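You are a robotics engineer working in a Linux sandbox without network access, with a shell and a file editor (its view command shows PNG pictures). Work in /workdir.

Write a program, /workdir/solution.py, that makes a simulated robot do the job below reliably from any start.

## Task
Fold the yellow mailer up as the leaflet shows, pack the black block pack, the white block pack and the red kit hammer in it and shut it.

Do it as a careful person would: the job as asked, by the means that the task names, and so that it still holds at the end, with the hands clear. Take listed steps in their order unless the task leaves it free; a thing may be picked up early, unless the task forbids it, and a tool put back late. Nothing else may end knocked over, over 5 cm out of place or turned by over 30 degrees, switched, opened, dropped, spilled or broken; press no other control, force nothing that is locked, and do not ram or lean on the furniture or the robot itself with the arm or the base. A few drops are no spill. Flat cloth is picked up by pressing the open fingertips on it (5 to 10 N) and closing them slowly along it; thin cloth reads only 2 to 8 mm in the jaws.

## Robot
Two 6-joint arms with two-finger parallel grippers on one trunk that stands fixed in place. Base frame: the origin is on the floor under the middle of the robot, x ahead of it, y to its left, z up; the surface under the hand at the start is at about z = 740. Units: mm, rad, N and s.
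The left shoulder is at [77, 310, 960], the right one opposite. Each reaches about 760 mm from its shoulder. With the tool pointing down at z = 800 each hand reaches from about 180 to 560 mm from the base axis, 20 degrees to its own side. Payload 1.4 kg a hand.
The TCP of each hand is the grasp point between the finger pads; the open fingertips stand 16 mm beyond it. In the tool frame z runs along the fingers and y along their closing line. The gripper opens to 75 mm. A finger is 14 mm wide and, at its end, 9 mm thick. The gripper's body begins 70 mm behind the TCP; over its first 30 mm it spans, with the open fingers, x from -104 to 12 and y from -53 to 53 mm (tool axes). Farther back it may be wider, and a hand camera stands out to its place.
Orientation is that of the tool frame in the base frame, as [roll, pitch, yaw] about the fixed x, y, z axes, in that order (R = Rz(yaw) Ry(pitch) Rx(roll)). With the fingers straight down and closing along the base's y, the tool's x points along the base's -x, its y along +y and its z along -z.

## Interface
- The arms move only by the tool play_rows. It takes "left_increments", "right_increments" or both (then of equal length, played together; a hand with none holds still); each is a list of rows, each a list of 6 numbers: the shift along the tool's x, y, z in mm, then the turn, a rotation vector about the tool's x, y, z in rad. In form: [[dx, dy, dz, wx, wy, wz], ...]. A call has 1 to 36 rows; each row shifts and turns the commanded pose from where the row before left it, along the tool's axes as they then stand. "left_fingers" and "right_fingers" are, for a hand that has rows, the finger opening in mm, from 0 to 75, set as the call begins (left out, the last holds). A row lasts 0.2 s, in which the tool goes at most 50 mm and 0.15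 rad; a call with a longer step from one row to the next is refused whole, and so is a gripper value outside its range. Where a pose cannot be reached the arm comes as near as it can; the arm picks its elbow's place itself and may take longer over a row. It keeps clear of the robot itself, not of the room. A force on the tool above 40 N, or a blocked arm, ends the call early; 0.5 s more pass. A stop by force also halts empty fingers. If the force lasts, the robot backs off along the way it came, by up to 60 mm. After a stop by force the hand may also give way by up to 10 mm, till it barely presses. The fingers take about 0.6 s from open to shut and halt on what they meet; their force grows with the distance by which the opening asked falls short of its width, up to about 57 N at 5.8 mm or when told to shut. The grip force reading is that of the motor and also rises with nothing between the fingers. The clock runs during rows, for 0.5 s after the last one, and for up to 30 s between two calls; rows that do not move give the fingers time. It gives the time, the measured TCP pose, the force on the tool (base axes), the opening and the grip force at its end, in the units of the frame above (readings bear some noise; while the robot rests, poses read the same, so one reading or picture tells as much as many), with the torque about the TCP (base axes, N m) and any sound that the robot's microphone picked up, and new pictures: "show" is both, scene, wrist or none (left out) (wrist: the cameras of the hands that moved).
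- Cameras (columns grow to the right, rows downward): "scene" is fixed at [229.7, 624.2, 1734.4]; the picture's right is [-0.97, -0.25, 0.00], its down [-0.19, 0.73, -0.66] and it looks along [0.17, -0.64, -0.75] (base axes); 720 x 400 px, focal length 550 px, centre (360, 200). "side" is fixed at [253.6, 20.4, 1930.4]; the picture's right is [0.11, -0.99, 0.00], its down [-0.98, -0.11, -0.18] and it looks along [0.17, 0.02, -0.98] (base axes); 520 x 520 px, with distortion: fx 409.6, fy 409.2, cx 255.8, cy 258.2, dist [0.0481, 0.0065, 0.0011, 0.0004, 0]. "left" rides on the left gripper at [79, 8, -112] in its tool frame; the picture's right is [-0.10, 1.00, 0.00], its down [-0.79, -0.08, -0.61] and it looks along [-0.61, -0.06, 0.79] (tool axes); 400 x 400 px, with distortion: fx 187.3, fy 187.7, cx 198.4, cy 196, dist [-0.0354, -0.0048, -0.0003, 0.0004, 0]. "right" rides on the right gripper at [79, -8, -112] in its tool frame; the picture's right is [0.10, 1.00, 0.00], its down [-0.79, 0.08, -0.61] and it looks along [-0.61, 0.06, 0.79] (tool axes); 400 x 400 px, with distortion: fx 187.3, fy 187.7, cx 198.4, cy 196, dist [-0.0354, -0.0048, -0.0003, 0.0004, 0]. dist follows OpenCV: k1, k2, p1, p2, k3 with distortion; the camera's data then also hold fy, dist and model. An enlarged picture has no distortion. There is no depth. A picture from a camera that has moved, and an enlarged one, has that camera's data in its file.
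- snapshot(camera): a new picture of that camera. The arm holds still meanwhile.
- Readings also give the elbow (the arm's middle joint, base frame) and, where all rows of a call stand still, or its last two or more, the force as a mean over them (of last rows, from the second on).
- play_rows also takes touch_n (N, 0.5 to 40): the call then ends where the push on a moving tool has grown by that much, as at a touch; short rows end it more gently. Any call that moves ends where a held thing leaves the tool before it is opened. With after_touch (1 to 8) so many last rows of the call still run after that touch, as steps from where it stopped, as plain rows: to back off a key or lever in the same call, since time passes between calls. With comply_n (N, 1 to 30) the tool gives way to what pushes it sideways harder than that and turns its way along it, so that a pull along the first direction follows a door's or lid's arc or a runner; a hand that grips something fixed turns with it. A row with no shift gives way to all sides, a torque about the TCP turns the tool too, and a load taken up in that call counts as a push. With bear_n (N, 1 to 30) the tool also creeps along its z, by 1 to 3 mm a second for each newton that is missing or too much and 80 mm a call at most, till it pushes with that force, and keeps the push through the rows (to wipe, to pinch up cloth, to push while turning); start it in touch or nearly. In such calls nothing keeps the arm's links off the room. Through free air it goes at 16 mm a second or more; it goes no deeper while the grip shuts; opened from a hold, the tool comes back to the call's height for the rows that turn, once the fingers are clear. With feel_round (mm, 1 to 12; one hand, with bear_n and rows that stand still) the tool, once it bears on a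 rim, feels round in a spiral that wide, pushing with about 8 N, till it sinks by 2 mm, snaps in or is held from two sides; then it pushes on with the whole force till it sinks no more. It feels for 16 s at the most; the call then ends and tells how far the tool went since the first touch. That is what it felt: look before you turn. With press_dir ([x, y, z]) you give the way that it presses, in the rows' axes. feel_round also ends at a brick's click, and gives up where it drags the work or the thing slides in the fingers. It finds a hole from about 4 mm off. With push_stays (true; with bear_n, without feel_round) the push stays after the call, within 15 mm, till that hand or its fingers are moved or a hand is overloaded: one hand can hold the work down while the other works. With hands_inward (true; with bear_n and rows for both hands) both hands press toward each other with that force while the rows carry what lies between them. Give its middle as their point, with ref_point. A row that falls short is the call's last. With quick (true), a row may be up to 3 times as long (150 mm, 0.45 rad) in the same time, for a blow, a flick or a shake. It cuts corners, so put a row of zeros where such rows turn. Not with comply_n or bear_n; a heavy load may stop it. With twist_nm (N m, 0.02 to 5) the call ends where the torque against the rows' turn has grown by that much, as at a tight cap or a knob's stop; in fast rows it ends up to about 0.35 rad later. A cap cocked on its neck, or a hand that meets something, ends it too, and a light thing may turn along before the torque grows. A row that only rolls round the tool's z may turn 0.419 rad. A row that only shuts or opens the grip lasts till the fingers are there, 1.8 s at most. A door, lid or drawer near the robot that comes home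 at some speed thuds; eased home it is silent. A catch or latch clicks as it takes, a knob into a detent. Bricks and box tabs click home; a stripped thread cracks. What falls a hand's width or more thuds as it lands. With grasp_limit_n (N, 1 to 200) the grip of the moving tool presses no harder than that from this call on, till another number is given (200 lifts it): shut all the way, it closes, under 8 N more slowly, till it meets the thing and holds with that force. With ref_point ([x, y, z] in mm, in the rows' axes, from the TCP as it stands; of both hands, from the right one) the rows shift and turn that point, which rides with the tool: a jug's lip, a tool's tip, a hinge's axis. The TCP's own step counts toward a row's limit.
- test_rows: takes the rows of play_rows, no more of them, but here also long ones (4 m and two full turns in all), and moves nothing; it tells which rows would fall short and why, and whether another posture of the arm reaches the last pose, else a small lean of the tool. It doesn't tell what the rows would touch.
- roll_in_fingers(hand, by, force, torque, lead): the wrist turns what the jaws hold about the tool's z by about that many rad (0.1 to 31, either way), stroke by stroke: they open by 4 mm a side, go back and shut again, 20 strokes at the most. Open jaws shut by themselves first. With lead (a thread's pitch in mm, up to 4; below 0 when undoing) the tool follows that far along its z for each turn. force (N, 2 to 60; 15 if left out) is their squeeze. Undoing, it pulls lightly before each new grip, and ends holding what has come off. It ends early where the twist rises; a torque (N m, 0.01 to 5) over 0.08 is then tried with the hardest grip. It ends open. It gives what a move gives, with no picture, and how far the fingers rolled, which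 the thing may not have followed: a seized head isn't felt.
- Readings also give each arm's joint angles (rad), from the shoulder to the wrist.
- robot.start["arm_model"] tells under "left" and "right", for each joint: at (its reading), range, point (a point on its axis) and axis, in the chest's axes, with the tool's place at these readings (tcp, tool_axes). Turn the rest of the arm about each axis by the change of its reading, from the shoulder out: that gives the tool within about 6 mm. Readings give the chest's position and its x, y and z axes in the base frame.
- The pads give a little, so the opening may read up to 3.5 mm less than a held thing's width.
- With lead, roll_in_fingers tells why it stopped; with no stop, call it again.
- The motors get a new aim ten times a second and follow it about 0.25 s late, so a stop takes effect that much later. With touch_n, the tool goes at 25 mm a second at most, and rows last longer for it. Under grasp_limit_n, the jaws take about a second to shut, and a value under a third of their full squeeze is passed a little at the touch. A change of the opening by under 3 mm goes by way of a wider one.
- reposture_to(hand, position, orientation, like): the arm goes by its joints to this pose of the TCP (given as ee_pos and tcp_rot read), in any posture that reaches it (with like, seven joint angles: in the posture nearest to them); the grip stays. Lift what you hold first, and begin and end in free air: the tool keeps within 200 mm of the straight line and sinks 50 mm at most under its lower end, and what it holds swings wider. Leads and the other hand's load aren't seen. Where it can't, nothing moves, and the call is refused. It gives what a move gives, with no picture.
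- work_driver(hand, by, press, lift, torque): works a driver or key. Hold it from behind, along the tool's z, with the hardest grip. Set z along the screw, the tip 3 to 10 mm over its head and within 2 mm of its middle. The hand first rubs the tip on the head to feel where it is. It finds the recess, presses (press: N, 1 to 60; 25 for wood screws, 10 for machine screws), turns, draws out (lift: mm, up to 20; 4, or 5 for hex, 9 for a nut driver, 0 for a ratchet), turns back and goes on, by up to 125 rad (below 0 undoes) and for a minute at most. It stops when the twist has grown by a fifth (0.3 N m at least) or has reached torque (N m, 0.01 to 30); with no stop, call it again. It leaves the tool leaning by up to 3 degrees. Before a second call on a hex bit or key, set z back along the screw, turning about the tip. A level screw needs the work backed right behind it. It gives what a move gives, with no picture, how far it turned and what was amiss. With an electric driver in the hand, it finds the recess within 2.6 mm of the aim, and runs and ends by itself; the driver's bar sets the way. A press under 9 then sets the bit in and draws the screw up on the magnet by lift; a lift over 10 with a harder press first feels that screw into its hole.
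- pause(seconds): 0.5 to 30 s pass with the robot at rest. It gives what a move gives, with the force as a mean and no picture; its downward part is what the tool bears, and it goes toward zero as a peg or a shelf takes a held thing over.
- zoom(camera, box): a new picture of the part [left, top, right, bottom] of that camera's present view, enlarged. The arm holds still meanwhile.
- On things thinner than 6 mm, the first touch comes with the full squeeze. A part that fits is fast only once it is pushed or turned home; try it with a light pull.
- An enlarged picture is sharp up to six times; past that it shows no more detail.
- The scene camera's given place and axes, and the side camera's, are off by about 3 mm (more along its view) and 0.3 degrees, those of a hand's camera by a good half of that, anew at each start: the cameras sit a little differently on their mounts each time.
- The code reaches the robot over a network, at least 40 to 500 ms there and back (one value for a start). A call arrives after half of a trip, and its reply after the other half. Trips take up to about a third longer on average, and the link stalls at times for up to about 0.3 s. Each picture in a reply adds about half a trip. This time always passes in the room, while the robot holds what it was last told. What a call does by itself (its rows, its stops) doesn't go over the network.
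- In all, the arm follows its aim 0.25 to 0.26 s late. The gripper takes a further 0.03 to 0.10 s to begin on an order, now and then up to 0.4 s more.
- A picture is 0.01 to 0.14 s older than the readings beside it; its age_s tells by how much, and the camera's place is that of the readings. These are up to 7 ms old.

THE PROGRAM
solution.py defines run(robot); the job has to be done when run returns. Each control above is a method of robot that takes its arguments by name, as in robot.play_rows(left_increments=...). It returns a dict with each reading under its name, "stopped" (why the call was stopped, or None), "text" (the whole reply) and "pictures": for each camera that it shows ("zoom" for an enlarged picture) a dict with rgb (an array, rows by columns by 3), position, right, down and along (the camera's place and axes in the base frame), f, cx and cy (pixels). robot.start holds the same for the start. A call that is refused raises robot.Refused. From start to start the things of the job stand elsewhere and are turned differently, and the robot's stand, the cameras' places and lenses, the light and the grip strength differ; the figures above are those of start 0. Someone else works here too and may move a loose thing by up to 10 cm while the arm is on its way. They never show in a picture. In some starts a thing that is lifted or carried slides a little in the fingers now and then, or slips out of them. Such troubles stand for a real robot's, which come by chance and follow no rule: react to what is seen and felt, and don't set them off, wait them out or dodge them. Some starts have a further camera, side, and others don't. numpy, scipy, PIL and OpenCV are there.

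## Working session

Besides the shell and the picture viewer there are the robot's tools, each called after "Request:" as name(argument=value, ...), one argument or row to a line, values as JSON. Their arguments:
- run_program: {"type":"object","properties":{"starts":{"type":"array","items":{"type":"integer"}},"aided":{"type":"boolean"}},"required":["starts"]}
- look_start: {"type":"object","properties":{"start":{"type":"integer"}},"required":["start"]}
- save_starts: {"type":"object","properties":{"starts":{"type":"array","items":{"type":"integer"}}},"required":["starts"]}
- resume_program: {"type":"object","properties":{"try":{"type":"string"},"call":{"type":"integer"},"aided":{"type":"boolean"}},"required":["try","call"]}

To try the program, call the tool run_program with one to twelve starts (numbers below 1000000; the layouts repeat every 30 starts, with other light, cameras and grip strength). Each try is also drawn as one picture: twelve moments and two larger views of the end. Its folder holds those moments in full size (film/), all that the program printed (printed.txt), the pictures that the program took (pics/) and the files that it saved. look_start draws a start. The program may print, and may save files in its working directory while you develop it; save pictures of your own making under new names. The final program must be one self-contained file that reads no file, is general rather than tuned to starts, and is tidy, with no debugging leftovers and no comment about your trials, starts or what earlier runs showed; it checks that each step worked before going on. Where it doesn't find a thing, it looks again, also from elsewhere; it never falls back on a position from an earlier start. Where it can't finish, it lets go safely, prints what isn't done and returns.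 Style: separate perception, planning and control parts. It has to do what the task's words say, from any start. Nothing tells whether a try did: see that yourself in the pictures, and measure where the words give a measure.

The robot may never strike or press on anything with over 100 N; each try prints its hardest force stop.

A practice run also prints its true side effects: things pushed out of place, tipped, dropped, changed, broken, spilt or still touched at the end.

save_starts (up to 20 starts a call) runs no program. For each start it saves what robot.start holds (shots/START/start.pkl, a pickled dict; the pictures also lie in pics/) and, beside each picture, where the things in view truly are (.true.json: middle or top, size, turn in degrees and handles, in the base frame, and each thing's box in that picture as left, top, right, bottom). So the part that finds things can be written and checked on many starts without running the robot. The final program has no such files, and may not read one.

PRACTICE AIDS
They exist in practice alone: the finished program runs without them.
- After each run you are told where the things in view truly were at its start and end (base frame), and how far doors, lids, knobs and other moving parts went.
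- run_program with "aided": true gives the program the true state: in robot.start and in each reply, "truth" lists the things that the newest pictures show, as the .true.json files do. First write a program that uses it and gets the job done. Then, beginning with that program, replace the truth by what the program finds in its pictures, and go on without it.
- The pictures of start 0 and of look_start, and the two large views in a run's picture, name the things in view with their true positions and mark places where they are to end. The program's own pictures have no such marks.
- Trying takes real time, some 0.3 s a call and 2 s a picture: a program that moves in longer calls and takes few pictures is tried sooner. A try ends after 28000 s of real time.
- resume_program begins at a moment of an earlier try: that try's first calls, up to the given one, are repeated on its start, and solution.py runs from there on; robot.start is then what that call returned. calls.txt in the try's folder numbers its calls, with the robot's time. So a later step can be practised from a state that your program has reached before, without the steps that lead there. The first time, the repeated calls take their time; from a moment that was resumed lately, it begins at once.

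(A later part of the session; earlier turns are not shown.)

Request:
run_program(
  starts=[0,1,2,4,6,7,8,13,14,16,9,17],
  aided=true,
)

```text
start 0: the program ran to its end; ended at 1807 s after 693 calls; force stops 0; side effects: none; picture: runs/092_start0/film.png
truly, at the start (base frame, mm): yellow mailer middle [382.0, -214.0, 741.0], turned -98.0 degrees; black block pack middle [414.0, 159.0, 756.0], turned -121.0 degrees; yellow mailer inside top [386.0, -214.0, 743.0], turned -98.0 degrees; white block pack middle [490.0, 122.0, 756.0], turned -118.0 degrees; red kit hammer middle [605.0, 65.0, 756.0], turned -26.0 degrees; black two-by-six brick middle [374.0, 441.0, 746.0], turned -91.0 degrees; black two-by-six brick middle [324.0, 438.0, 746.0], turned 92.0 degrees; yellow two-by-two brick middle [423.0, 453.0, 746.0], turned 95.0 degrees; white base plate middle [380.0, 579.0, 742.0], turned -88.0 degrees; black two-by-four brick middle [426.0, 395.0, 746.0], turned 86.0 degrees; yellow mailer front wall middle [282.0, -200.0, 741.0], turned to 0.0 degrees (shut 90.0, open 0.0); black two-by-four brick middle [374.0, 364.0, 746.0], turned 88.0 degrees; black two-by-four brick middle [324.0, 362.0, 746.0], turned -90.0 degrees; yellow mailer left front ear middle [302.0, -66.0, 741.0], turned to -0.0 degrees (shut 90.0, open 0.0); yellow mailer left outer wall middle [403.0, -71.0, 741.0], turned to 0.0 degrees (shut 90.0, open 0.0); black two-by-four brick middle [420.0, 329.0, 746.0], turned -88.0 degrees
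truly, at the end (base frame, mm): yellow mailer middle [335.0, -94.0, 741.0], turned -93.0 degrees; black block pack middle [333.0, -130.0, 751.0], turned 177.0 degrees; yellow mailer inside top [339.0, -95.0, 743.0], turned -93.0 degrees; white block pack middle [338.0, -57.0, 751.0], turned 177.0 degrees; red kit hammer middle [338.0, -98.0, 768.0], turned -92.0 degrees; black two-by-four brick middle [324.0, 362.0, 746.0], turned -90.0 degrees; black two-by-four brick middle [374.0, 364.0, 746.0], turned 88.0 degrees; black two-by-six brick middle [324.0, 438.0, 746.0], turned 92.0 degrees; black two-by-six brick middle [374.0, 441.0, 746.0], turned -91.0 degrees; black two-by-four brick middle [420.0, 329.0, 746.0], turned -88.0 degrees; black two-by-four brick middle [426.0, 395.0, 746.0], turned 86.0 degrees; yellow two-by-two brick middle [423.0, 453.0, 746.0], turned 95.0 degrees; yellow mailer right lid wing middle [367.0, -192.0, 878.0], turned to 92.0 degrees (shut 90.0, open 0.0); white base plate middle [380.0, 579.0, 742.0], turned -88.0 degrees; yellow mailer right wall top middle [330.0, -199.0, 813.0], turned to 84.6 degrees (shut 90.0, open 0.0); folded yellow t-shirt middle [420.0, -755.0, 771.0], turned -89.0 degrees
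truly, parts that move: yellow mailer front wall turns from 90 (shut) to 0 (open) degrees: 0 at the start, 0 to 148.4 on the way, 88.8 at the end; yellow mailer left front ear turns from 90 (shut) to 0 (open) degrees: -0 at the start, -28.2 to 157.4 on the way, 89.6 at the end; yellow mailer left outer wall turns from 90 (shut) to 0 (open) degrees: 0 at the start, -6.7 to 90.4 on the way, 89.7 at the end; yellow mailer back wall turns from 90 (shut) to 0 (open) degrees: -0 at the start, -0.1 to 151.6 on the way, 91.1 at the end; yellow mailer right inner wall turns from 90 (shut) to 0 (open) degrees: 0 at the start, 0 to 110.5 on the way, 94.8 at the end; yellow mailer right wall top turns from 90 (shut) to 0 (open) degrees: 0 at the start, -0.2 to 99.4 on the way, 84.6 at the end; yellow mailer right outer wall turns from 90 (shut) to 0 (open) degrees: 0 at the start, -1.9 to 90.3 on the way, 89.6 at the end; yellow mailer right front ear turns from 90 (shut) to 0 (open) degrees: -0 at the start, -28.2 to 150.5 on the way, 89.6 at the end
Trouble: the right hand has no room for 'over' because of the robot
Trouble: the left hand is held back
Trouble: the right fingers do not hold what they should
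Trouble: the left hand is held back
Trouble: the right hand has no room for 'over' because of the other arm
Trouble: the right hand has no room for 'over' because of the other arm
Trouble: the right hand has no room for 'over' because of the other arm
Trouble: the right hand has no room for 'sink' because of the other arm
Trouble: the right hand has no room for 'sink' because of the other arm
Trouble: the right hand has no room for 'over' because of the other arm
Trouble: the right hand has no room for 'sink' because of the other arm
Trouble: the right hand has no room for 'over' because of the other arm

start 1: the program ran to its end; ended at 1548 s after 599 calls; force stops 0; side effects: none; picture: runs/092_start1/film.png
truly, at the start (base frame, mm): yellow mailer middle [374.0, -225.0, 741.0], turned -93.0 degrees; black block pack middle [582.0, 260.0, 756.0], turned 118.0 degrees; yellow mailer inside top [378.0, -226.0, 743.0], turned -93.0 degrees; white block pack middle [511.0, 214.0, 756.0], turned 121.0 degrees; red kit hammer middle [403.0, 144.0, 756.0], turned -147.0 degrees; black two-by-six brick middle [324.0, 491.0, 746.0], turned -91.0 degrees; yellow two-by-two brick middle [373.0, 503.0, 746.0], turned 95.0 degrees; black two-by-six brick middle [274.0, 488.0, 746.0], turned 92.0 degrees; black two-by-four brick middle [376.0, 445.0, 746.0], turned 86.0 degrees; black two-by-four brick middle [324.0, 414.0, 746.0], turned 88.0 degrees; black two-by-four brick middle [274.0, 412.0, 746.0], turned -90.0 degrees; white base plate middle [330.0, 629.0, 742.0], turned -88.0 degrees; black two-by-four brick middle [370.0, 379.0, 746.0], turned -88.0 degrees; yellow mailer left front ear middle [281.0, -85.0, 741.0], turned to -0.0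 degrees (shut 90.0, open 0.0); yellow mailer left outer wall middle [382.0, -82.0, 741.0], turned to 0.0 degrees (shut 90.0, open 0.0); yellow mailer left wall top middle [384.0, -43.0, 741.0], turned to 0.0 degrees (shut 90.0, open 0.0)
truly, at the end (base frame, mm): yellow mailer middle [329.0, -92.0, 741.0], turned -95.0 degrees; black block pack middle [329.0, -125.0, 751.0], turned 175.0 degrees; yellow mailer inside top [333.0, -92.0, 743.0], turned -95.0 degrees; white block pack middle [341.0, -52.0, 751.0], turned 174.0 degrees; red kit hammer middle [335.0, -84.0, 768.0], turned 84.0 degrees; black two-by-four brick middle [370.0, 379.0, 746.0], turned -88.0 degrees; black two-by-four brick middle [324.0, 414.0, 746.0], turned 88.0 degrees; black two-by-four brick middle [274.0, 412.0, 746.0], turned -90.0 degrees; black two-by-four brick middle [376.0, 445.0, 746.0], turned 86.0 degrees; black two-by-six brick middle [324.0, 491.0, 746.0], turned -91.0 degrees; black two-by-six brick middle [274.0, 488.0, 746.0], turned 92.0 degrees; yellow two-by-two brick middle [373.0, 503.0, 746.0], turned 95.0 degrees; folded yellow t-shirt middle [370.0, -705.0, 771.0], turned -89.0 degrees; folded yellow t-shirt middle [380.0, -701.0, 750.0], turned -91.0 degrees; yellow mailer right lid wing middle [359.0, -191.0, 878.0], turned to 92.2 degrees (shut 90.0, open 0.0); order board middle [477.0, 193.0, 744.0], turned 123.0 degrees
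truly, parts that move: yellow mailer left front ear turns from 90 (shut) to 0 (open) degrees: -0 at the start, -30.4 to 154.4 on the way, 89.6 at the end; yellow mailer left outer wall turns from 90 (shut) to 0 (open) degrees: 0 at the start, 0 to 90.4 on the way, 89.7 at the end; yellow mailer left wall top turns from 90 (shut) to 0 (open) degrees: 0 at the start, 0 to 99.5 on the way, 81.6 at the end; yellow mailer front wall turns from 90 (shut) to 0 (open) degrees: 0 at the start, 0 to 148.9 on the way, 88.9 at the end; yellow mailer back wall turns from 90 (shut) to 0 (open) degrees: -0 at the start, -0.2 to 151.3 on the way, 91.1 at the end; yellow mailer right inner wall turns from 90 (shut) to 0 (open) degrees: 0 at the start, 0 to 111.5 on the way, 98.4 at the end; yellow mailer right wall top turns from 90 (shut) to 0 (open) degrees: 0 at the start, 0 to 99.2 on the way, 80.9 at the end; yellow mailer right outer wall turns from 90 (shut) to 0 (open) degrees: 0 at the start, -1.7 to 90.3 on the way, 89.7 at the end
Trouble: the right fingers do not hold what they should
Trouble: the left hand is held back
Trouble: the right hand has no room for 'over' because of the other arm
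Trouble: the right hand has no room for 'over' because of the other arm
Trouble: the right hand has no room for 'over' because of the other arm
Trouble: the right hand has no room for 'over' because of the other arm
Trouble: the right hand has no room for 'over' because of the other arm
Trouble: the right hand has no room for 'over' because of the other arm
Trouble: the right hand has no room for 'over' because of the other arm
Trouble: the right hand has no room for 'over' because of the other arm

start 2: the program ran to its end; ended at 1497 s after 540 calls; force stops 0; side effects: none; picture: runs/092_start2/film.png
truly, at the start (base frame, mm): yellow mailer middle [423.0, -228.0, 741.0], turned -72.0 degrees; black block pack middle [368.0, 215.0, 756.0], turned -108.0 degrees; yellow mailer inside top [427.0, -227.0, 743.0], turned -72.0 degrees; white block pack middle [450.0, 195.0, 756.0], turned -105.0 degrees; red kit hammer middle [575.0, 166.0, 756.0], turned -13.0 degrees; black two-by-six brick middle [324.0, 538.0, 746.0], turned 92.0 degrees; black two-by-six brick middle [374.0, 541.0, 746.0], turned -91.0 degrees; black two-by-four brick middle [324.0, 462.0, 746.0], turned -90.0 degrees; black two-by-four brick middle [374.0, 464.0, 746.0], turned 88.0 degrees; yellow mailer left front ear middle [286.0, -130.0, 741.0], turned to -0.0 degrees (shut 90.0, open 0.0); black two-by-four brick middle [426.0, 495.0, 746.0], turned 86.0 degrees; yellow mailer front wall middle [326.0, -259.0, 741.0], turned to 0.0 degrees (shut 90.0, open 0.0); yellow two-by-two brick middle [423.0, 553.0, 746.0], turned 95.0 degrees; yellow mailer left outer wall middle [379.0, -91.0, 741.0], turned to 0.0 degrees (shut 90.0, open 0.0); black two-by-four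 brick middle [420.0, 429.0, 746.0], turned -88.0 degrees; yellow mailer left wall top middle [368.0, -54.0, 741.0], turned to 0.0 degrees (shut 90.0, open 0.0)
truly, at the end (base frame, mm): yellow mailer middle [325.0, -96.0, 741.0], turned -90.0 degrees; black block pack middle [325.0, -133.0, 751.0], turned 179.0 degrees; yellow mailer inside top [329.0, -96.0, 743.0], turned -90.0 degrees; white block pack middle [329.0, -57.0, 751.0], turned 0.0 degrees; red kit hammer middle [331.0, -94.0, 768.0], turned -90.0 degrees; black two-by-four brick middle [324.0, 462.0, 746.0], turned -90.0 degrees; black two-by-four brick middle [374.0, 464.0, 746.0], turned 88.0 degrees; black two-by-four brick middle [420.0, 429.0, 746.0], turned -88.0 degrees; folded yellow t-shirt middle [420.0, -655.0, 771.0], turned -89.0 degrees; folded yellow t-shirt middle [430.0, -651.0, 750.0], turned -91.0 degrees; black two-by-four brick middle [426.0, 495.0, 746.0], turned 86.0 degrees; black two-by-six brick middle [324.0, 538.0, 746.0], turned 92.0 degrees; black two-by-six brick middle [374.0, 541.0, 746.0], turned -91.0 degrees; yellow mailer right lid wing middle [360.0, -192.0, 877.0], turned to 92.8 degrees (shut 90.0, open 0.0); yellow two-by-two brick middle [423.0, 553.0, 746.0], turned 95.0 degrees; yellow mailer right wall top middle [324.0, -201.0, 813.0], turned to 81.2 degrees (shut 90.0, open 0.0)
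truly, parts that move: yellow mailer left front ear turns from 90 (shut) to 0 (open) degrees: -0 at the start, -28.4 to 155 on the way, 89.6 at the end; yellow mailer front wall turns from 90 (shut) to 0 (open) degrees: 0 at the start, 0 to 148.5 on the way, 89.4 at the end; yellow mailer left outer wall turns from 90 (shut) to 0 (open) degrees: 0 at the start, 0 to 90.4 on the way, 89.6 at the end; yellow mailer left wall top turns from 90 (shut) to 0 (open) degrees: 0 at the start, 0 to 99.4 on the way, 84.6 at the end; yellow mailer right front ear turns from 90 (shut) to 0 (open) degrees: -0 at the start, -28.4 to 140.7 on the way, 89.6 at the end; yellow mailer right wall top turns from 90 (shut) to 0 (open) degrees: 0 at the start, -0.1 to 99.1 on the way, 81.2 at the end; yellow mailer right inner wall turns from 90 (shut) to 0 (open) degrees: 0 at the start, 0 to 108.2 on the way, 98.2 at the end; yellow mailer right outer wall turns from 90 (shut) to 0 (open) degrees: 0 at the start, -1.8 to 90.3 on the way, 89.7 at the end
Trouble: the left hand is held back
Trouble: the right hand has no room for 'over' because of the other arm
Trouble: the right hand has no room for 'over' because of the other arm
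Trouble: the right hand has no room for 'over' because of the other arm
Trouble: the right hand has no room for 'over' because of the other arm
Trouble: the right hand has no room for 'over' because of the other arm
Trouble: the right hand has no room for 'over' because of the other arm
Trouble: the right hand has no room for 'over' because of the other arm
Trouble: the right hand has no room for 'over' because of the other arm

start 4: the program ran to its end; ended at 1126 s after 403 calls; force stops 0; side effects: none; picture: runs/092_start4/film.png
truly, at the start (base frame, mm): yellow mailer middle [431.0, -262.0, 741.0], turned -69.0 degrees; black block pack middle [639.0, 212.0, 756.0], turned 103.0 degrees; yellow mailer inside top [435.0, -260.0, 743.0], turned -69.0 degrees; white block pack middle [558.0, 186.0, 756.0], turned 106.0 degrees; red kit hammer middle [436.0, 147.0, 756.0], turned -162.0 degrees; yellow mailer left front ear middle [288.0, -172.0, 741.0], turned to -0.0 degrees (shut 90.0, open 0.0); black two-by-four brick middle [324.0, 412.0, 746.0], turned -90.0 degrees; yellow mailer left outer wall middle [379.0, -127.0, 741.0], turned to 0.0 degrees (shut 90.0, open 0.0); black two-by-six brick middle [324.0, 488.0, 746.0], turned 92.0 degrees; yellow mailer front wall middle [336.0, -298.0, 741.0], turned to 0.0 degrees (shut 90.0, open 0.0); yellow mailer left wall top middle [365.0, -91.0, 741.0], turned to 0.0 degrees (shut 90.0, open 0.0); black two-by-four brick middle [374.0, 414.0, 746.0], turned 88.0 degrees; black two-by-six brick middle [374.0, 491.0, 746.0], turned -91.0 degrees; yellow mailer left inner wall middle [351.0, -55.0, 741.0], turned to 0.0 degrees (shut 90.0, open 0.0); black two-by-four brick middle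 [426.0, 445.0, 746.0], turned 86.0 degrees; black two-by-four brick middle [420.0, 379.0, 746.0], turned -88.0 degrees
truly, at the end (base frame, mm): yellow mailer middle [414.0, -250.0, 741.0], turned -101.0 degrees; black block pack middle [639.0, 212.0, 756.0], turned 103.0 degrees; yellow mailer inside top [418.0, -251.0, 743.0], turned -101.0 degrees; white block pack middle [558.0, 186.0, 756.0], turned 106.0 degrees; red kit hammer middle [436.0, 147.0, 756.0], turned -162.0 degrees; yellow mailer right lid wing middle [461.0, -385.0, 878.0], turned to -0.1 degrees (shut 90.0, open 0.0); black two-by-four brick middle [324.0, 412.0, 746.0], turned -90.0 degrees; yellow mailer right inner wall middle [374.0, -467.0, 742.0], turned to 0.3 degrees (shut 90.0, open 0.0); black two-by-four brick middle [374.0, 414.0, 746.0], turned 88.0 degrees; black two-by-four brick middle [420.0, 379.0, 746.0], turned -88.0 degrees; yellow mailer right front ear middle [356.0, -351.0, 777.0], turned to 80.7 degrees (shut 90.0, open 0.0); yellow mailer right wall top middle [381.0, -430.0, 742.0], turned to 0.4 degrees (shut 90.0, open 0.0); yellow mailer right back ear middle [431.0, -364.0, 777.0], turned to 82.8 degrees (shut 90.0, open 0.0); yellow mailer tuck flap middle [486.0, -263.0, 974.0], turned to -0.0 degrees (shut 90.0, open 0.0); black two-by-four brick middle [426.0, 445.0, 746.0], turned 86.0 degrees; yellow mailer right outer wall middle [388.0, -391.0, 742.0], turned to 0.2 degrees (shut 90.0, open 0.0)
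truly, parts that move: yellow mailer left front ear turns from 90 (shut) to 0 (open) degrees: -0 at the start, -27.8 to 158.6 on the way, 88.9 at the end; yellow mailer left outer wall turns from 90 (shut) to 0 (open) degrees: 0 at the start, -2 to 90.5 on the way, 51.6 at the end; yellow mailer front wall turns from 90 (shut) to 0 (open) degrees: 0 at the start, 0 to 148.1 on the way, 87.9 at the end; yellow mailer left wall top turns from 90 (shut) to 0 (open) degrees: 0 at the start, -1.5 to 61.2 on the way, 34.8 at the end; yellow mailer left inner wall turns from 90 (shut) to 0 (open) degrees: 0 at the start, -1.2 to 123.7 on the way, 72.4 at the end; yellow mailer right front ear turns from 90 (shut) to 0 (open) degrees: -0 at the start, -27.8 to 136.7 on the way, 80.7 at the end; yellow mailer right outer wall turns from 90 (shut) to 0 (open) degrees: 0 at the start, 0 to 10.4 on the way, 0.2 at the end; yellow mailer right wall top turns from 90 (shut) to 0 (open) degrees: 0 at the start, -0.2 to 1.2 on the way, 0.4 at the end
Trouble: the right hand has no room for 'over' because of right front ear
Trouble: the left hand has no room for 'over' because of left wing
Trouble: the left hand is held back

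start 6: the program ran to its end; ended at 1064 s after 421 calls; force stops 0; side effects: none; picture: runs/092_start6/film.png
truly, at the start (base frame, mm): yellow mailer middle [372.0, -120.0, 741.0], turned -99.0 degrees; black block pack middle [572.0, 366.0, 756.0], turned 179.0 degrees; yellow mailer inside top [376.0, -121.0, 743.0], turned -99.0 degrees; white block pack middle [577.0, 281.0, 756.0], turned -178.0 degrees; red kit hammer middle [586.0, 153.0, 756.0], turned -86.0 degrees; black two-by-four brick middle [370.0, 429.0, 746.0], turned -88.0 degrees; yellow mailer front wall middle [271.0, -104.0, 741.0], turned to 0.0 degrees (shut 90.0, open 0.0); black two-by-four brick middle [324.0, 464.0, 746.0], turned 88.0 degrees; yellow mailer left inner wall middle [407.0, 98.0, 741.0], turned to 0.0 degrees (shut 90.0, open 0.0); black two-by-four brick middle [274.0, 462.0, 746.0], turned -90.0 degrees; order board middle [580.0, 241.0, 744.0], turned -176.0 degrees; black two-by-four brick middle [376.0, 495.0, 746.0], turned 86.0 degrees; yellow mailer left front ear middle [294.0, 29.0, 741.0], turned to -0.0 degrees (shut 90.0, open 0.0); yellow mailer left wall top middle [401.0, 61.0, 741.0], turned to 0.0 degrees (shut 90.0, open 0.0); yellow mailer right front ear middle [251.0, -238.0, 741.0], turned to -0.0 degrees (shut 90.0, open 0.0); yellow mailer left outer wall middle [395.0, 22.0, 741.0], turned to 0.0 degrees (shut 90.0, open 0.0)
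truly, at the end (base frame, mm): yellow mailer middle [381.0, -97.0, 741.0], turned -109.0 degrees; black block pack middle [373.0, -132.0, 751.0], turned 160.0 degrees; yellow mailer inside top [384.0, -98.0, 743.0], turned -109.0 degrees; white block pack middle [554.0, 337.0, 756.0], turned 180.0 degrees; red kit hammer middle [586.0, 150.0, 756.0], turned -86.0 degrees; folded yellow t-shirt middle [370.0, -655.0, 771.0], turned -89.0 degrees; folded yellow t-shirt middle [380.0, -651.0, 750.0], turned -91.0 degrees; yellow mailer right lid wing middle [408.0, -237.0, 878.0], turned to 0.4 degrees (shut 90.0, open 0.0); black two-by-six brick middle [324.0, 541.0, 746.0], turned -91.0 degrees; black two-by-six brick middle [274.0, 538.0, 746.0], turned 92.0 degrees; yellow two-by-two brick middle [373.0, 553.0, 746.0], turned 95.0 degrees; yellow mailer right wall top middle [347.0, -197.0, 813.0], turned to 80.7 degrees (shut 90.0, open 0.0); yellow mailer right back ear middle [383.0, -209.0, 777.0], turned to 89.6 degrees (shut 90.0, open 0.0); yellow mailer right outer wall middle [346.0, -200.0, 777.0], turned to 89.7 degrees (shut 90.0, open 0.0); yellow mailer right inner wall middle [348.0, -193.0, 779.0], turned to 98.7 degrees (shut 90.0, open 0.0); order board middle [580.0, 238.0, 744.0], turned -176.0 degrees
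truly, parts that move: yellow mailer front wall turns from 90 (shut) to 0 (open) degrees: 0 at the start, -0.2 to 149.1 on the way, 90.3 at the end; yellow mailer left inner wall turns from 90 (shut) to 0 (open) degrees: 0 at the start, 0 to 107.9 on the way, 97.8 at the end; yellow mailer left front ear turns from 90 (shut) to 0 (open) degrees: -0 at the start, -31.2 to 156.7 on the way, 89.6 at the end; yellow mailer left wall top turns from 90 (shut) to 0 (open) degrees: 0 at the start, 0 to 99.5 on the way, 81.5 at the end; yellow mailer right front ear turns from 90 (shut) to 0 (open) degrees: -0 at the start, -31.2 to 139 on the way, 89.6 at the end; yellow mailer left outer wall turns from 90 (shut) to 0 (open) degrees: 0 at the start, 0 to 90.4 on the way, 89.7 at the end; yellow mailer right outer wall turns from 90 (shut) to 0 (open) degrees: 0 at the start, -1.3 to 90.3 on the way, 89.7 at the end; yellow mailer right wall top turns from 90 (shut) to 0 (open) degrees: 0 at the start, -0.3 to 99.5 on the way, 80.7 at the end
Trouble: the fingers have missed the edge of the front

start 7: the program ran to its end; ended at 1499 s after 575 calls; force stops 0; side effects: none; picture: runs/092_start7/film.png
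truly, at the start (base frame, mm): yellow mailer middle [404.0, -243.0, 741.0], turned -72.0 degrees; black block pack middle [417.0, 65.0, 756.0], turned -78.0 degrees; yellow mailer inside top [408.0, -242.0, 743.0], turned -72.0 degrees; white block pack middle [498.0, 90.0, 756.0], turned -74.0 degrees; red kit hammer middle [620.0, 128.0, 756.0], turned 17.0 degrees; yellow mailer left front ear middle [266.0, -146.0, 741.0], turned to -0.0 degrees (shut 90.0, open 0.0); black two-by-six brick middle [324.0, 438.0, 746.0], turned 92.0 degrees; black two-by-four brick middle [324.0, 362.0, 746.0], turned -90.0 degrees; yellow mailer left outer wall middle [359.0, -106.0, 741.0], turned to 0.0 degrees (shut 90.0, open 0.0); black two-by-six brick middle [374.0, 441.0, 746.0], turned -91.0 degrees; black two-by-four brick middle [374.0, 364.0, 746.0], turned 88.0 degrees; yellow mailer left wall top middle [347.0, -69.0, 741.0], turned to 0.0 degrees (shut 90.0, open 0.0); yellow mailer front wall middle [308.0, -275.0, 741.0], turned to 0.0 degrees (shut 90.0, open 0.0); yellow mailer left inner wall middle [335.0, -33.0, 741.0], turned to 0.0 degrees (shut 90.0, open 0.0); yellow two-by-two brick middle [423.0, 453.0, 746.0], turned 95.0 degrees; black two-by-four brick middle [426.0, 395.0, 746.0], turned 86.0 degrees
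truly, at the end (base frame, mm): yellow mailer middle [385.0, -108.0, 741.0], turned -112.0 degrees; black block pack middle [387.0, -158.0, 751.0], turned -21.0 degrees; yellow mailer inside top [389.0, -110.0, 743.0], turned -112.0 degrees; white block pack middle [419.0, -79.0, 751.0], turned -22.0 degrees; red kit hammer middle [428.0, -122.0, 768.0], turned -124.0 degrees; black two-by-four brick middle [324.0, 362.0, 746.0], turned -90.0 degrees; black two-by-four brick middle [374.0, 364.0, 746.0], turned 88.0 degrees; black two-by-six brick middle [324.0, 438.0, 746.0], turned 92.0 degrees; black two-by-four brick middle [420.0, 329.0, 746.0], turned -88.0 degrees; black two-by-six brick middle [374.0, 441.0, 746.0], turned -91.0 degrees; black two-by-four brick middle [426.0, 395.0, 746.0], turned 86.0 degrees; yellow two-by-two brick middle [423.0, 453.0, 746.0], turned 95.0 degrees; white base plate middle [380.0, 579.0, 742.0], turned -88.0 degrees; yellow mailer right wall top middle [346.0, -206.0, 813.0], turned to 81.1 degrees (shut 90.0, open 0.0); folded yellow t-shirt middle [420.0, -755.0, 771.0], turned -89.0 degrees; yellow mailer right back ear middle [379.0, -219.0, 775.0], turned to 89.6 degrees (shut 90.0, open 0.0)
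truly, parts that move: yellow mailer left front ear turns from 90 (shut) to 0 (open) degrees: -0 at the start, -29 to 156.6 on the way, 89.8 at the end; yellow mailer left outer wall turns from 90 (shut) to 0 (open) degrees: 0 at the start, 0 to 90.4 on the way, 89.7 at the end; yellow mailer left wall top turns from 90 (shut) to 0 (open) degrees: 0 at the start, 0 to 99.4 on the way, 81.8 at the end; yellow mailer front wall turns from 90 (shut) to 0 (open) degrees: 0 at the start, 0 to 148.6 on the way, 84.3 at the end; yellow mailer left inner wall turns from 90 (shut) to 0 (open) degrees: 0 at the start, 0 to 109.1 on the way, 97.6 at the end; yellow mailer right front ear turns from 90 (shut) to 0 (open) degrees: -0 at the start, -29 to 140.1 on the way, 89.6 at the end; yellow mailer right wall top turns from 90 (shut) to 0 (open) degrees: 0 at the start, -0.2 to 99.2 on the way, 81.1 at the end; yellow mailer right outer wall turns from 90 (shut) to 0 (open) degrees: 0 at the start, -0.9 to 90.3 on the way, 89.7 at the end
Trouble: the right hand has no room for 'over' because of right front ear
Trouble: the right hand is held back
Trouble: the right hand has no room for 'sink' because of the other arm

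start 8: the program ran to its end; ended at 1671 s after 635 calls; force stops 0; side effects: none; picture: runs/092_start8/film.png
truly, at the start (base frame, mm): yellow mailer middle [317.0, -217.0, 741.0], turned -80.0 degrees; black block pack middle [452.0, 41.0, 756.0], turned -14.0 degrees; yellow mailer inside top [321.0, -216.0, 743.0], turned -80.0 degrees; white block pack middle [465.0, 124.0, 756.0], turned -11.0 degrees; red kit hammer middle [485.0, 251.0, 756.0], turned 81.0 degrees; black two-by-six brick middle [274.0, 441.0, 746.0], turned -91.0 degrees; black two-by-six brick middle [224.0, 438.0, 746.0], turned 92.0 degrees; yellow two-by-two brick middle [323.0, 453.0, 746.0], turned 95.0 degrees; black two-by-four brick middle [326.0, 395.0, 746.0], turned 86.0 degrees; black two-by-four brick middle [274.0, 364.0, 746.0], turned 88.0 degrees; black two-by-four brick middle [224.0, 362.0, 746.0], turned -90.0 degrees; black two-by-four brick middle [320.0, 329.0, 746.0], turned -88.0 degrees; yellow mailer front wall middle [217.0, -234.0, 741.0], turned to 0.0 degrees (shut 90.0, open 0.0); white base plate middle [280.0, 579.0, 742.0], turned -88.0 degrees; yellow mailer left outer wall middle [292.0, -75.0, 741.0], turned to 0.0 degrees (shut 90.0, open 0.0); yellow mailer left front ear middle [195.0, -101.0, 741.0], turned to -0.0 degrees (shut 90.0, open 0.0)
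truly, at the end (base frame, mm): yellow mailer middle [332.0, -101.0, 741.0], turned -93.0 degrees; black block pack middle [335.0, -139.0, 751.0], turned -5.0 degrees; yellow mailer inside top [336.0, -102.0, 743.0], turned -93.0 degrees; white block pack middle [339.0, -63.0, 751.0], turned -4.0 degrees; red kit hammer middle [334.0, -99.0, 768.0], turned 87.0 degrees; black two-by-four brick middle [320.0, 329.0, 746.0], turned -88.0 degrees; black two-by-four brick middle [326.0, 395.0, 746.0], turned 86.0 degrees; black two-by-four brick middle [274.0, 364.0, 746.0], turned 88.0 degrees; black two-by-four brick middle [224.0, 362.0, 746.0], turned -90.0 degrees; black two-by-six brick middle [274.0, 441.0, 746.0], turned -91.0 degrees; yellow two-by-two brick middle [323.0, 453.0, 746.0], turned 95.0 degrees; black two-by-six brick middle [224.0, 438.0, 746.0], turned 92.0 degrees; yellow mailer right lid wing middle [364.0, -199.0, 878.0], turned to 93.0 degrees (shut 90.0, open 0.0); white base plate middle [280.0, 579.0, 742.0], turned -88.0 degrees; folded yellow t-shirt middle [320.0, -755.0, 771.0], turned -89.0 degrees; yellow mailer right wall top middle [326.0, -206.0, 813.0], turned to 82.3 degrees (shut 90.0, open 0.0)
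truly, parts that move: yellow mailer front wall turns from 90 (shut) to 0 (open) degrees: 0 at the start, 0 to 148.1 on the way, 90.3 at the end; yellow mailer left outer wall turns from 90 (shut) to 0 (open) degrees: 0 at the start, -1 to 90.4 on the way, 89.6 at the end; yellow mailer left front ear turns from 90 (shut) to 0 (open) degrees: -0 at the start, -27.8 to 154.1 on the way, 89.6 at the end; yellow mailer back wall turns from 90 (shut) to 0 (open) degrees: -0 at the start, -0.3 to 152.2 on the way, 91.1 at the end; yellow mailer right back ear turns from 90 (shut) to 0 (open) degrees: 0 at the start, -45.1 to 142.2 on the way, 89.6 at the end; yellow mailer right outer wall turns from 90 (shut) to 0 (open) degrees: 0 at the start, -0.6 to 90.3 on the way, 89.7 at the end; yellow mailer right inner wall turns from 90 (shut) to 0 (open) degrees: 0 at the start, 0 to 111.3 on the way, 97.1 at the end; yellow mailer right wall top turns from 90 (shut) to 0 (open) degrees: 0 at the start, -0.2 to 99.5 on the way, 82.3 at the end
Trouble: the right fingers do not hold what they should
Trouble: the right hand is held back
Trouble: the left hand is held back
Trouble: the right hand has no room for 'sink' because of the other arm
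Trouble: the right hand has no room for 'over' because of the other arm
Trouble: the right hand has no room for 'over' because of the other arm
Trouble: the right hand has no room for 'over' because of the other arm
Trouble: the right hand has no room for 'over' because of the other arm
Trouble: the right hand has no room for 'over' because of the other arm
Trouble: the right hand has no room for 'over' because of the other arm
Trouble: the right hand has no room for 'over' because of the other arm

start 13: the program ran to its end; ended at 1474 s after 556 calls; force stops 0; side effects: none; picture: runs/092_start13/film.png
truly, at the start (base frame, mm): yellow mailer middle [380.0, -107.0, 741.0], turned -61.0 degrees; black block pack middle [530.0, 251.0, 756.0], turned 83.0 degrees; yellow mailer inside top [384.0, -105.0, 743.0], turned -61.0 degrees; white block pack middle [445.0, 253.0, 756.0], turned 87.0 degrees; red kit hammer middle [317.0, 256.0, 756.0], turned 178.0 degrees; yellow mailer left front ear middle [226.0, -39.0, 741.0], turned to -0.0 degrees (shut 90.0, open 0.0); yellow mailer left outer wall middle [309.0, 18.0, 741.0], turned to 0.0 degrees (shut 90.0, open 0.0); yellow mailer left wall top middle [290.0, 52.0, 741.0], turned to 0.0 degrees (shut 90.0, open 0.0); yellow mailer front wall middle [292.0, -157.0, 741.0], turned to 0.0 degrees (shut 90.0, open 0.0); yellow mailer left inner wall middle [271.0, 85.0, 741.0], turned to 0.0 degrees (shut 90.0, open 0.0); yellow mailer left back ear middle [402.0, 60.0, 741.0], turned to 0.0 degrees (shut 90.0, open 0.0); order board middle [405.0, 254.0, 744.0], turned 88.0 degrees; yellow mailer back wall middle [469.0, -57.0, 741.0], turned to -0.0 degrees (shut 90.0, open 0.0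); black two-by-four brick middle [370.0, 429.0, 746.0], turned -88.0 degrees; yellow mailer right front ear middle [359.0, -274.0, 741.0], turned to -0.0 degrees (shut 90.0, open 0.0); black two-by-four brick middle [324.0, 464.0, 746.0], turned 88.0 degrees
truly, at the end (base frame, mm): yellow mailer middle [496.0, -91.0, 741.0], turned -110.0 degrees; black block pack middle [483.0, -129.0, 751.0], turned 159.0 degrees; white block pack middle [511.0, -53.0, 751.0], turned 160.0 degrees; black two-by-four brick middle [370.0, 429.0, 746.0], turned -88.0 degrees; folded yellow t-shirt middle [370.0, -655.0, 771.0], turned -89.0 degrees; black two-by-four brick middle [324.0, 464.0, 746.0], turned 88.0 degrees; black two-by-four brick middle [274.0, 462.0, 746.0], turned -90.0 degrees; order board middle [405.0, 251.0, 744.0], turned 89.0 degrees; folded yellow t-shirt middle [380.0, -651.0, 750.0], turned -91.0 degrees; black two-by-four brick middle [376.0, 495.0, 746.0], turned 86.0 degrees; black two-by-six brick middle [324.0, 541.0, 746.0], turned -91.0 degrees; black two-by-six brick middle [274.0, 538.0, 746.0], turned 92.0 degrees; yellow two-by-two brick middle [373.0, 553.0, 746.0], turned 95.0 degrees; yellow mailer right wall top middle [460.0, -190.0, 813.0], turned to 82.7 degrees (shut 90.0, open 0.0); yellow mailer right outer wall middle [459.0, -193.0, 777.0], turned to 89.7 degrees (shut 90.0, open 0.0); yellow mailer right front ear middle [422.0, -176.0, 779.0], turned to 89.7 degrees (shut 90.0, open 0.0)
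truly, parts that move: yellow mailer left front ear turns from 90 (shut) to 0 (open) degrees: -0 at the start, -29.8 to 156.8 on the way, 89.7 at the end; yellow mailer left outer wall turns from 90 (shut) to 0 (open) degrees: 0 at the start, 0 to 90.4 on the way, 89.7 at the end; yellow mailer left wall top turns from 90 (shut) to 0 (open) degrees: 0 at the start, 0 to 99.4 on the way, 82.1 at the end; yellow mailer front wall turns from 90 (shut) to 0 (open) degrees: 0 at the start, 0 to 148.8 on the way, 84.2 at the end; yellow mailer left inner wall turns from 90 (shut) to 0 (open) degrees: 0 at the start, 0 to 105.2 on the way, 97.3 at the end; yellow mailer left back ear turns from 90 (shut) to 0 (open) degrees: 0 at the start, -43.7 to 144.9 on the way, 89.6 at the end; yellow mailer back wall turns from 90 (shut) to 0 (open) degrees: -0 at the start, -0.2 to 151.7 on the way, 91.1 at the end; yellow mailer right front ear turns from 90 (shut) to 0 (open) degrees: -0 at the start, -29.8 to 144.3 on the way, 89.7 at the end
Trouble: the right hand is held back
Trouble: the mailer cannot be made out

start 14: the program ran to its end; ended at 1493 s after 584 calls; force stops 0; side effects: none; picture: runs/092_start14/film.png
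truly, at the start (base frame, mm): yellow mailer middle [405.0, -179.0, 741.0], turned -104.0 degrees; black block pack middle [580.0, 197.0, 756.0], turned 95.0 degrees; yellow mailer inside top [409.0, -180.0, 743.0], turned -104.0 degrees; white block pack middle [496.0, 182.0, 756.0], turned 98.0 degrees; red kit hammer middle [370.0, 160.0, 756.0], turned -170.0 degrees; yellow mailer front wall middle [307.0, -154.0, 741.0], turned to 0.0 degrees (shut 90.0, open 0.0); black two-by-six brick middle [324.0, 488.0, 746.0], turned 92.0 degrees; black two-by-four brick middle [324.0, 412.0, 746.0], turned -90.0 degrees; yellow mailer left front ear middle [341.0, -24.0, 741.0], turned to -0.0 degrees (shut 90.0, open 0.0); black two-by-six brick middle [374.0, 491.0, 746.0], turned -91.0 degrees; black two-by-four brick middle [374.0, 414.0, 746.0], turned 88.0 degrees; yellow mailer left outer wall middle [441.0, -40.0, 741.0], turned to 0.0 degrees (shut 90.0, open 0.0); yellow mailer right front ear middle [274.0, -285.0, 741.0], turned to -0.0 degrees (shut 90.0, open 0.0); black two-by-four brick middle [426.0, 445.0, 746.0], turned 86.0 degrees; yellow two-by-two brick middle [423.0, 503.0, 746.0], turned 95.0 degrees; black two-by-four brick middle [420.0, 379.0, 746.0], turned -88.0 degrees
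truly, at the end (base frame, mm): yellow mailer middle [342.0, -92.0, 741.0], turned -92.0 degrees; black block pack middle [345.0, -128.0, 751.0], turned 178.0 degrees; yellow mailer inside top [346.0, -92.0, 743.0], turned -92.0 degrees; white block pack middle [350.0, -53.0, 751.0], turned 178.0 degrees; red kit hammer middle [348.0, -93.0, 768.0], turned 88.0 degrees; black two-by-four brick middle [324.0, 412.0, 746.0], turned -90.0 degrees; black two-by-four brick middle [374.0, 414.0, 746.0], turned 88.0 degrees; black two-by-four brick middle [420.0, 379.0, 746.0], turned -88.0 degrees; black two-by-six brick middle [324.0, 488.0, 746.0], turned 92.0 degrees; black two-by-four brick middle [426.0, 445.0, 746.0], turned 86.0 degrees; black two-by-six brick middle [374.0, 491.0, 746.0], turned -91.0 degrees; yellow two-by-two brick middle [423.0, 503.0, 746.0], turned 95.0 degrees; folded yellow t-shirt middle [420.0, -705.0, 771.0], turned -89.0 degrees; yellow mailer right lid wing middle [375.0, -189.0, 877.0], turned to 92.9 degrees (shut 90.0, open 0.0); folded yellow t-shirt middle [430.0, -701.0, 750.0], turned -91.0 degrees; order board middle [457.0, 175.0, 744.0], turned 100.0 degrees
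truly, parts that move: yellow mailer front wall turns from 90 (shut) to 0 (open) degrees: 0 at the start, 0 to 148.3 on the way, 89 at the end; yellow mailer left front ear turns from 90 (shut) to 0 (open) degrees: -0 at the start, -27.8 to 154.8 on the way, 89.6 at the end; yellow mailer left outer wall turns from 90 (shut) to 0 (open) degrees: 0 at the start, 0 to 90.4 on the way, 89.7 at the end; yellow mailer right front ear turns from 90 (shut) to 0 (open) degrees: -0 at the start, -27.8 to 151.2 on the way, 89.6 at the end; yellow mailer right outer wall turns from 90 (shut) to 0 (open) degrees: 0 at the start, -1.9 to 90.3 on the way, 89.7 at the end; yellow mailer right inner wall turns from 90 (shut) to 0 (open) degrees: 0 at the start, 0 to 111.9 on the way, 97 at the end; yellow mailer right wall top turns from 90 (shut) to 0 (open) degrees: 0 at the start, 0 to 98.2 on the way, 82.4 at the end; yellow mailer right back ear turns from 90 (shut) to 0 (open) degrees: 0 at the start, -43.3 to 144.2 on the way, 89.6 at the end
Trouble: stopped in row 9 (left hand): the held thing left the tool; the commanded pose is now the measured one
Trouble: the left hand is held back
Trouble: the right hand has no room for 'over' because of the other arm
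Trouble: the right hand has no room for 'over' because of the other arm
Trouble: the right hand has no room for 'over' because of the other arm
Trouble: the right hand has no room for 'over' because of the other arm
Trouble: the right hand has no room for 'over' because of the other arm
Trouble: the right hand has no room for 'over' because of the other arm
Trouble: the right hand has no room for 'over' because of the other arm
Trouble: the right hand has no room for 'over' because of the other arm

start 16: the program ran to its end; ended at 1725 s after 630 calls; force stops 0; side effects: none; picture: runs/092_start16/film.png
truly, at the start (base frame, mm): yellow mailer middle [385.0, -174.0, 741.0], turned -106.0 degrees; black block pack middle [544.0, 378.0, 756.0], turned 158.0 degrees; yellow mailer inside top [389.0, -175.0, 743.0], turned -106.0 degrees; white block pack middle [520.0, 296.0, 756.0], turned 161.0 degrees; red kit hammer middle [482.0, 174.0, 756.0], turned -107.0 degrees; yellow mailer left inner wall middle [446.0, 38.0, 741.0], turned to 0.0 degrees (shut 90.0, open 0.0); order board middle [508.0, 258.0, 744.0], turned 163.0 degrees; yellow mailer front wall middle [287.0, -146.0, 741.0], turned to 0.0 degrees (shut 90.0, open 0.0); yellow mailer left wall top middle [436.0, 2.0, 741.0], turned to 0.0 degrees (shut 90.0, open 0.0); yellow mailer left front ear middle [326.0, -16.0, 741.0], turned to -0.0 degrees (shut 90.0, open 0.0); yellow mailer left outer wall middle [425.0, -36.0, 741.0], turned to 0.0 degrees (shut 90.0, open 0.0); black two-by-four brick middle [370.0, 429.0, 746.0], turned -88.0 degrees; yellow mailer right front ear middle [251.0, -276.0, 741.0], turned to -0.0 degrees (shut 90.0, open 0.0); black two-by-four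 brick middle [324.0, 464.0, 746.0], turned 88.0 degrees; black two-by-four brick middle [274.0, 462.0, 746.0], turned -90.0 degrees; yellow mailer left back ear middle [519.0, -72.0, 741.0], turned to 0.0 degrees (shut 90.0, open 0.0)
truly, at the end (base frame, mm): yellow mailer middle [477.0, -88.0, 741.0], turned -102.0 degrees; black block pack middle [474.0, -125.0, 751.0], turned 168.0 degrees; yellow mailer inside top [481.0, -89.0, 743.0], turned -102.0 degrees; white block pack middle [491.0, -49.0, 751.0], turned 168.0 degrees; black two-by-four brick middle [370.0, 429.0, 746.0], turned -88.0 degrees; black two-by-four brick middle [324.0, 464.0, 746.0], turned 88.0 degrees; black two-by-four brick middle [274.0, 462.0, 746.0], turned -90.0 degrees; folded yellow t-shirt middle [370.0, -655.0, 771.0], turned -89.0 degrees; black two-by-four brick middle [376.0, 495.0, 746.0], turned 86.0 degrees; folded yellow t-shirt middle [380.0, -651.0, 750.0], turned -91.0 degrees; black two-by-six brick middle [324.0, 541.0, 746.0], turned -91.0 degrees; black two-by-six brick middle [274.0, 538.0, 746.0], turned 92.0 degrees; yellow two-by-two brick middle [373.0, 553.0, 746.0], turned 95.0 degrees; order board middle [508.0, 258.0, 744.0], turned 163.0 degrees; yellow mailer right wall top middle [455.0, -191.0, 813.0], turned to 81.5 degrees (shut 90.0, open 0.0); yellow mailer right lid wing middle [451.0, -180.0, 809.0], turned to 93.2 degrees (shut 90.0, open 0.0)
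truly, parts that move: yellow mailer left inner wall turns from 90 (shut) to 0 (open) degrees: 0 at the start, -0.1 to 109.4 on the way, 95.9 at the end; yellow mailer front wall turns from 90 (shut) to 0 (open) degrees: 0 at the start, 0 to 148.4 on the way, 84.2 at the end; yellow mailer left wall top turns from 90 (shut) to 0 (open) degrees: 0 at the start, 0 to 98.2 on the way, 83.5 at the end; yellow mailer left front ear turns from 90 (shut) to 0 (open) degrees: -0 at the start, -28.1 to 155 on the way, 89.9 at the end; yellow mailer left outer wall turns from 90 (shut) to 0 (open) degrees: 0 at the start, -0.6 to 90.4 on the way, 89.7 at the end; yellow mailer right front ear turns from 90 (shut) to 0 (open) degrees: -0 at the start, -28.1 to 137.6 on the way, 89.6 at the end; yellow mailer left back ear turns from 90 (shut) to 0 (open) degrees: 0 at the start, -49.3 to 141.3 on the way, 89.6 at the end; yellow mailer right outer wall turns from 90 (shut) to 0 (open) degrees: 0 at the start, -4.6 to 90.3 on the way, 89.7 at the end
Trouble: the right hand is held back
Trouble: the right hand has no room for 'sink' because of the other arm
Trouble: the right hand has no room for 'sink' because of the other arm
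Trouble: the right hand has no room for 'sink' because of the other arm
Trouble: the right hand has no room for 'sink' because of the other arm
Trouble: the right hand has no room for 'sink' because of the other arm
Trouble: the right hand has no room for 'sink' because of the other arm

start 9: the program ran to its end; ended at 1526 s after 580 calls; force stops 0; side effects: none; picture: runs/092_start9/film.png
truly, at the start (base frame, mm): yellow mailer middle [363.0, -97.0, 741.0], turned -62.0 degrees; black block pack middle [292.0, 278.0, 756.0], turned -103.0 degrees; yellow mailer inside top [366.0, -95.0, 743.0], turned -62.0 degrees; white block pack middle [376.0, 266.0, 756.0], turned -100.0 degrees; red kit hammer middle [502.0, 247.0, 756.0], turned -8.0 degrees; order board middle [415.0, 260.0, 744.0], turned -98.0 degrees; yellow mailer front wall middle [273.0, -144.0, 741.0], turned to 0.0 degrees (shut 90.0, open 0.0); yellow mailer left outer wall middle [295.0, 31.0, 741.0], turned to 0.0 degrees (shut 90.0, open 0.0); yellow mailer left front ear middle [210.0, -25.0, 741.0], turned to -0.0 degrees (shut 90.0, open 0.0); yellow mailer back wall middle [453.0, -49.0, 741.0], turned to -0.0 degrees (shut 90.0, open 0.0); yellow mailer left wall top middle [277.0, 65.0, 741.0], turned to 0.0 degrees (shut 90.0, open 0.0); yellow mailer left back ear middle [388.0, 70.0, 741.0], turned to 0.0 degrees (shut 90.0, open 0.0); black two-by-four brick middle [370.0, 429.0, 746.0], turned -88.0 degrees; yellow mailer left inner wall middle [259.0, 99.0, 741.0], turned to 0.0 degrees (shut 90.0, open 0.0); yellow mailer right outer wall middle [430.0, -224.0, 741.0], turned to 0.0 degrees (shut 90.0, open 0.0); yellow mailer right front ear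 middle [337.0, -263.0, 741.0], turned to -0.0 degrees (shut 90.0, open 0.0)
truly, at the end (base frame, mm): yellow mailer middle [322.0, -115.0, 741.0], turned -95.0 degrees; black block pack middle [319.0, -153.0, 751.0], turned 174.0 degrees; yellow mailer inside top [326.0, -115.0, 743.0], turned -95.0 degrees; white block pack middle [324.0, -77.0, 751.0], turned 175.0 degrees; red kit hammer middle [325.0, -113.0, 768.0], turned -95.0 degrees; black two-by-four brick middle [370.0, 429.0, 746.0], turned -88.0 degrees; black two-by-four brick middle [324.0, 464.0, 746.0], turned 88.0 degrees; black two-by-four brick middle [273.0, 462.0, 746.0], turned -90.0 degrees; folded yellow t-shirt middle [370.0, -655.0, 771.0], turned -89.0 degrees; order board middle [415.0, 260.0, 744.0], turned -98.0 degrees; black two-by-four brick middle [375.0, 495.0, 746.0], turned 86.0 degrees; folded yellow t-shirt middle [380.0, -650.0, 750.0], turned -91.0 degrees; yellow mailer right lid wing middle [350.0, -213.0, 878.0], turned to 94.0 degrees (shut 90.0, open 0.0); black two-by-six brick middle [324.0, 541.0, 746.0], turned -91.0 degrees; black two-by-six brick middle [274.0, 538.0, 746.0], turned 92.0 degrees; yellow two-by-two brick middle [373.0, 553.0, 746.0], turned 95.0 degrees
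truly, parts that move: yellow mailer front wall turns from 90 (shut) to 0 (open) degrees: 0 at the start, 0 to 148.5 on the way, 88.7 at the end; yellow mailer left outer wall turns from 90 (shut) to 0 (open) degrees: 0 at the start, 0 to 90.4 on the way, 89.7 at the end; yellow mailer left front ear turns from 90 (shut) to 0 (open) degrees: -0 at the start, -28.7 to 157.2 on the way, 89.6 at the end; yellow mailer back wall turns from 90 (shut) to 0 (open) degrees: -0 at the start, -0.2 to 151.6 on the way, 91.1 at the end; yellow mailer left wall top turns from 90 (shut) to 0 (open) degrees: 0 at the start, 0 to 99.5 on the way, 80.9 at the end; yellow mailer left back ear turns from 90 (shut) to 0 (open) degrees: 0 at the start, -43.8 to 144.5 on the way, 89.6 at the end; yellow mailer left inner wall turns from 90 (shut) to 0 (open) degrees: 0 at the start, 0 to 109.5 on the way, 98.4 at the end; yellow mailer right outer wall turns from 90 (shut) to 0 (open) degrees: 0 at the start, -0.4 to 90.3 on the way, 89.7 at the end
Trouble: the left hand has no room for 'away' because of the robot
Trouble: the right hand is held back
Trouble: the right hand has no room for 'over' because of the other arm
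Trouble: the right hand has no room for 'over' because of the other arm
Trouble: the right hand has no room for 'over' because of the other arm
Trouble: the right hand has no room for 'over' because of the other arm
Trouble: the right hand has no room for 'over' because of the other arm
Trouble: the right hand has no room for 'over' because of the other arm
Trouble: the right hand has no room for 'over' because of the other arm
Trouble: the right hand has no room for 'over' because of the other arm

start 17: the program ran to its end; ended at 1516 s after 579 calls; force stops 0; side effects: none; picture: runs/092_start17/film.png
truly, at the start (base frame, mm): yellow mailer middle [353.0, -228.0, 741.0], turned -80.0 degrees; black block pack middle [583.0, 320.0, 756.0], turned 162.0 degrees; yellow mailer inside top [357.0, -228.0, 743.0], turned -80.0 degrees; white block pack middle [565.0, 237.0, 756.0], turned 166.0 degrees; red kit hammer middle [537.0, 112.0, 756.0], turned -103.0 degrees; yellow mailer left outer wall middle [327.0, -87.0, 741.0], turned to 0.0 degrees (shut 90.0, open 0.0); yellow mailer left wall top middle [320.0, -48.0, 741.0], turned to 0.0 degrees (shut 90.0, open 0.0); yellow mailer left front ear middle [229.0, -113.0, 741.0], turned to -0.0 degrees (shut 90.0, open 0.0); yellow mailer left inner wall middle [313.0, -11.0, 741.0], turned to 0.0 degrees (shut 90.0, open 0.0); yellow mailer left back ear middle [428.0, -78.0, 741.0], turned to 0.0 degrees (shut 90.0, open 0.0); yellow mailer front wall middle [252.0, -246.0, 741.0], turned to 0.0 degrees (shut 90.0, open 0.0); black two-by-six brick middle [274.0, 488.0, 746.0], turned 92.0 degrees; black two-by-four brick middle [274.0, 412.0, 746.0], turned -90.0 degrees;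 black two-by-six brick middle [324.0, 491.0, 746.0], turned -91.0 degrees; black two-by-four brick middle [324.0, 414.0, 746.0], turned 88.0 degrees; yellow mailer back wall middle [453.0, -210.0, 741.0], turned to -0.0 degrees (shut 90.0, open 0.0)
truly, at the end (base frame, mm): yellow mailer middle [340.0, -93.0, 741.0], turned -92.0 degrees; black block pack middle [344.0, -126.0, 751.0], turned 179.0 degrees; yellow mailer inside top [344.0, -93.0, 743.0], turned -92.0 degrees; white block pack middle [351.0, -53.0, 751.0], turned 178.0 degrees; red kit hammer middle [347.0, -92.0, 768.0], turned -91.0 degrees; black two-by-four brick middle [370.0, 379.0, 746.0], turned -88.0 degrees; black two-by-four brick middle [324.0, 414.0, 746.0], turned 88.0 degrees; black two-by-four brick middle [274.0, 412.0, 746.0], turned -90.0 degrees; black two-by-four brick middle [376.0, 445.0, 746.0], turned 86.0 degrees; black two-by-six brick middle [324.0, 491.0, 746.0], turned -91.0 degrees; yellow two-by-two brick middle [373.0, 503.0, 746.0], turned 95.0 degrees; folded yellow t-shirt middle [370.0, -705.0, 771.0], turned -89.0 degrees; folded yellow t-shirt middle [380.0, -701.0, 750.0], turned -91.0 degrees; yellow mailer right lid wing middle [374.0, -189.0, 877.0], turned to 92.6 degrees (shut 90.0, open 0.0); yellow mailer right wall top middle [337.0, -198.0, 813.0], turned to 81.6 degrees (shut 90.0, open 0.0); yellow mailer right outer wall middle [337.0, -201.0, 777.0], turned to 89.7 degrees (shut 90.0, open 0.0)
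truly, parts that move: yellow mailer left outer wall turns from 90 (shut) to 0 (open) degrees: 0 at the start, 0 to 90.4 on the way, 89.7 at the end; yellow mailer left wall top turns from 90 (shut) to 0 (open) degrees: 0 at the start, 0 to 99.5 on the way, 82.2 at the end; yellow mailer left front ear turns from 90 (shut) to 0 (open) degrees: -0 at the start, -33.5 to 155 on the way, 89.6 at the end; yellow mailer left inner wall turns from 90 (shut) to 0 (open) degrees: 0 at the start, 0 to 108.4 on the way, 97.1 at the end; yellow mailer left back ear turns from 90 (shut) to 0 (open) degrees: 0 at the start, -43.7 to 144.3 on the way, 89.6 at the end; yellow mailer front wall turns from 90 (shut) to 0 (open) degrees: 0 at the start, 0 to 149.6 on the way, 88.8 at the end; yellow mailer back wall turns from 90 (shut) to 0 (open) degrees: -0 at the start, -0.4 to 151.8 on the way, 91.1 at the end; yellow mailer right inner wall turns from 90 (shut) to 0 (open) degrees: 0 at the start, -0.1 to 109.9 on the way, 97.8 at the end
Trouble: stopped in row 13 (right hand): the held thing left the tool; the commanded pose is now the measured one
Trouble: the left hand is held back
Trouble: the right hand has no room for 'over' because of the other arm
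Trouble: the right hand has no room for 'over' because of the other arm
Trouble: the right hand has no room for 'over' because of the other arm
Trouble: the right hand has no room for 'over' because of the other arm
Trouble: the right hand has no room for 'over' because of the other arm
Trouble: the right hand has no room for 'over' because of the other arm
Trouble: the right hand has no room for 'over' because of the other arm
Trouble: the right hand has no room for 'sink' because of the other arm
```

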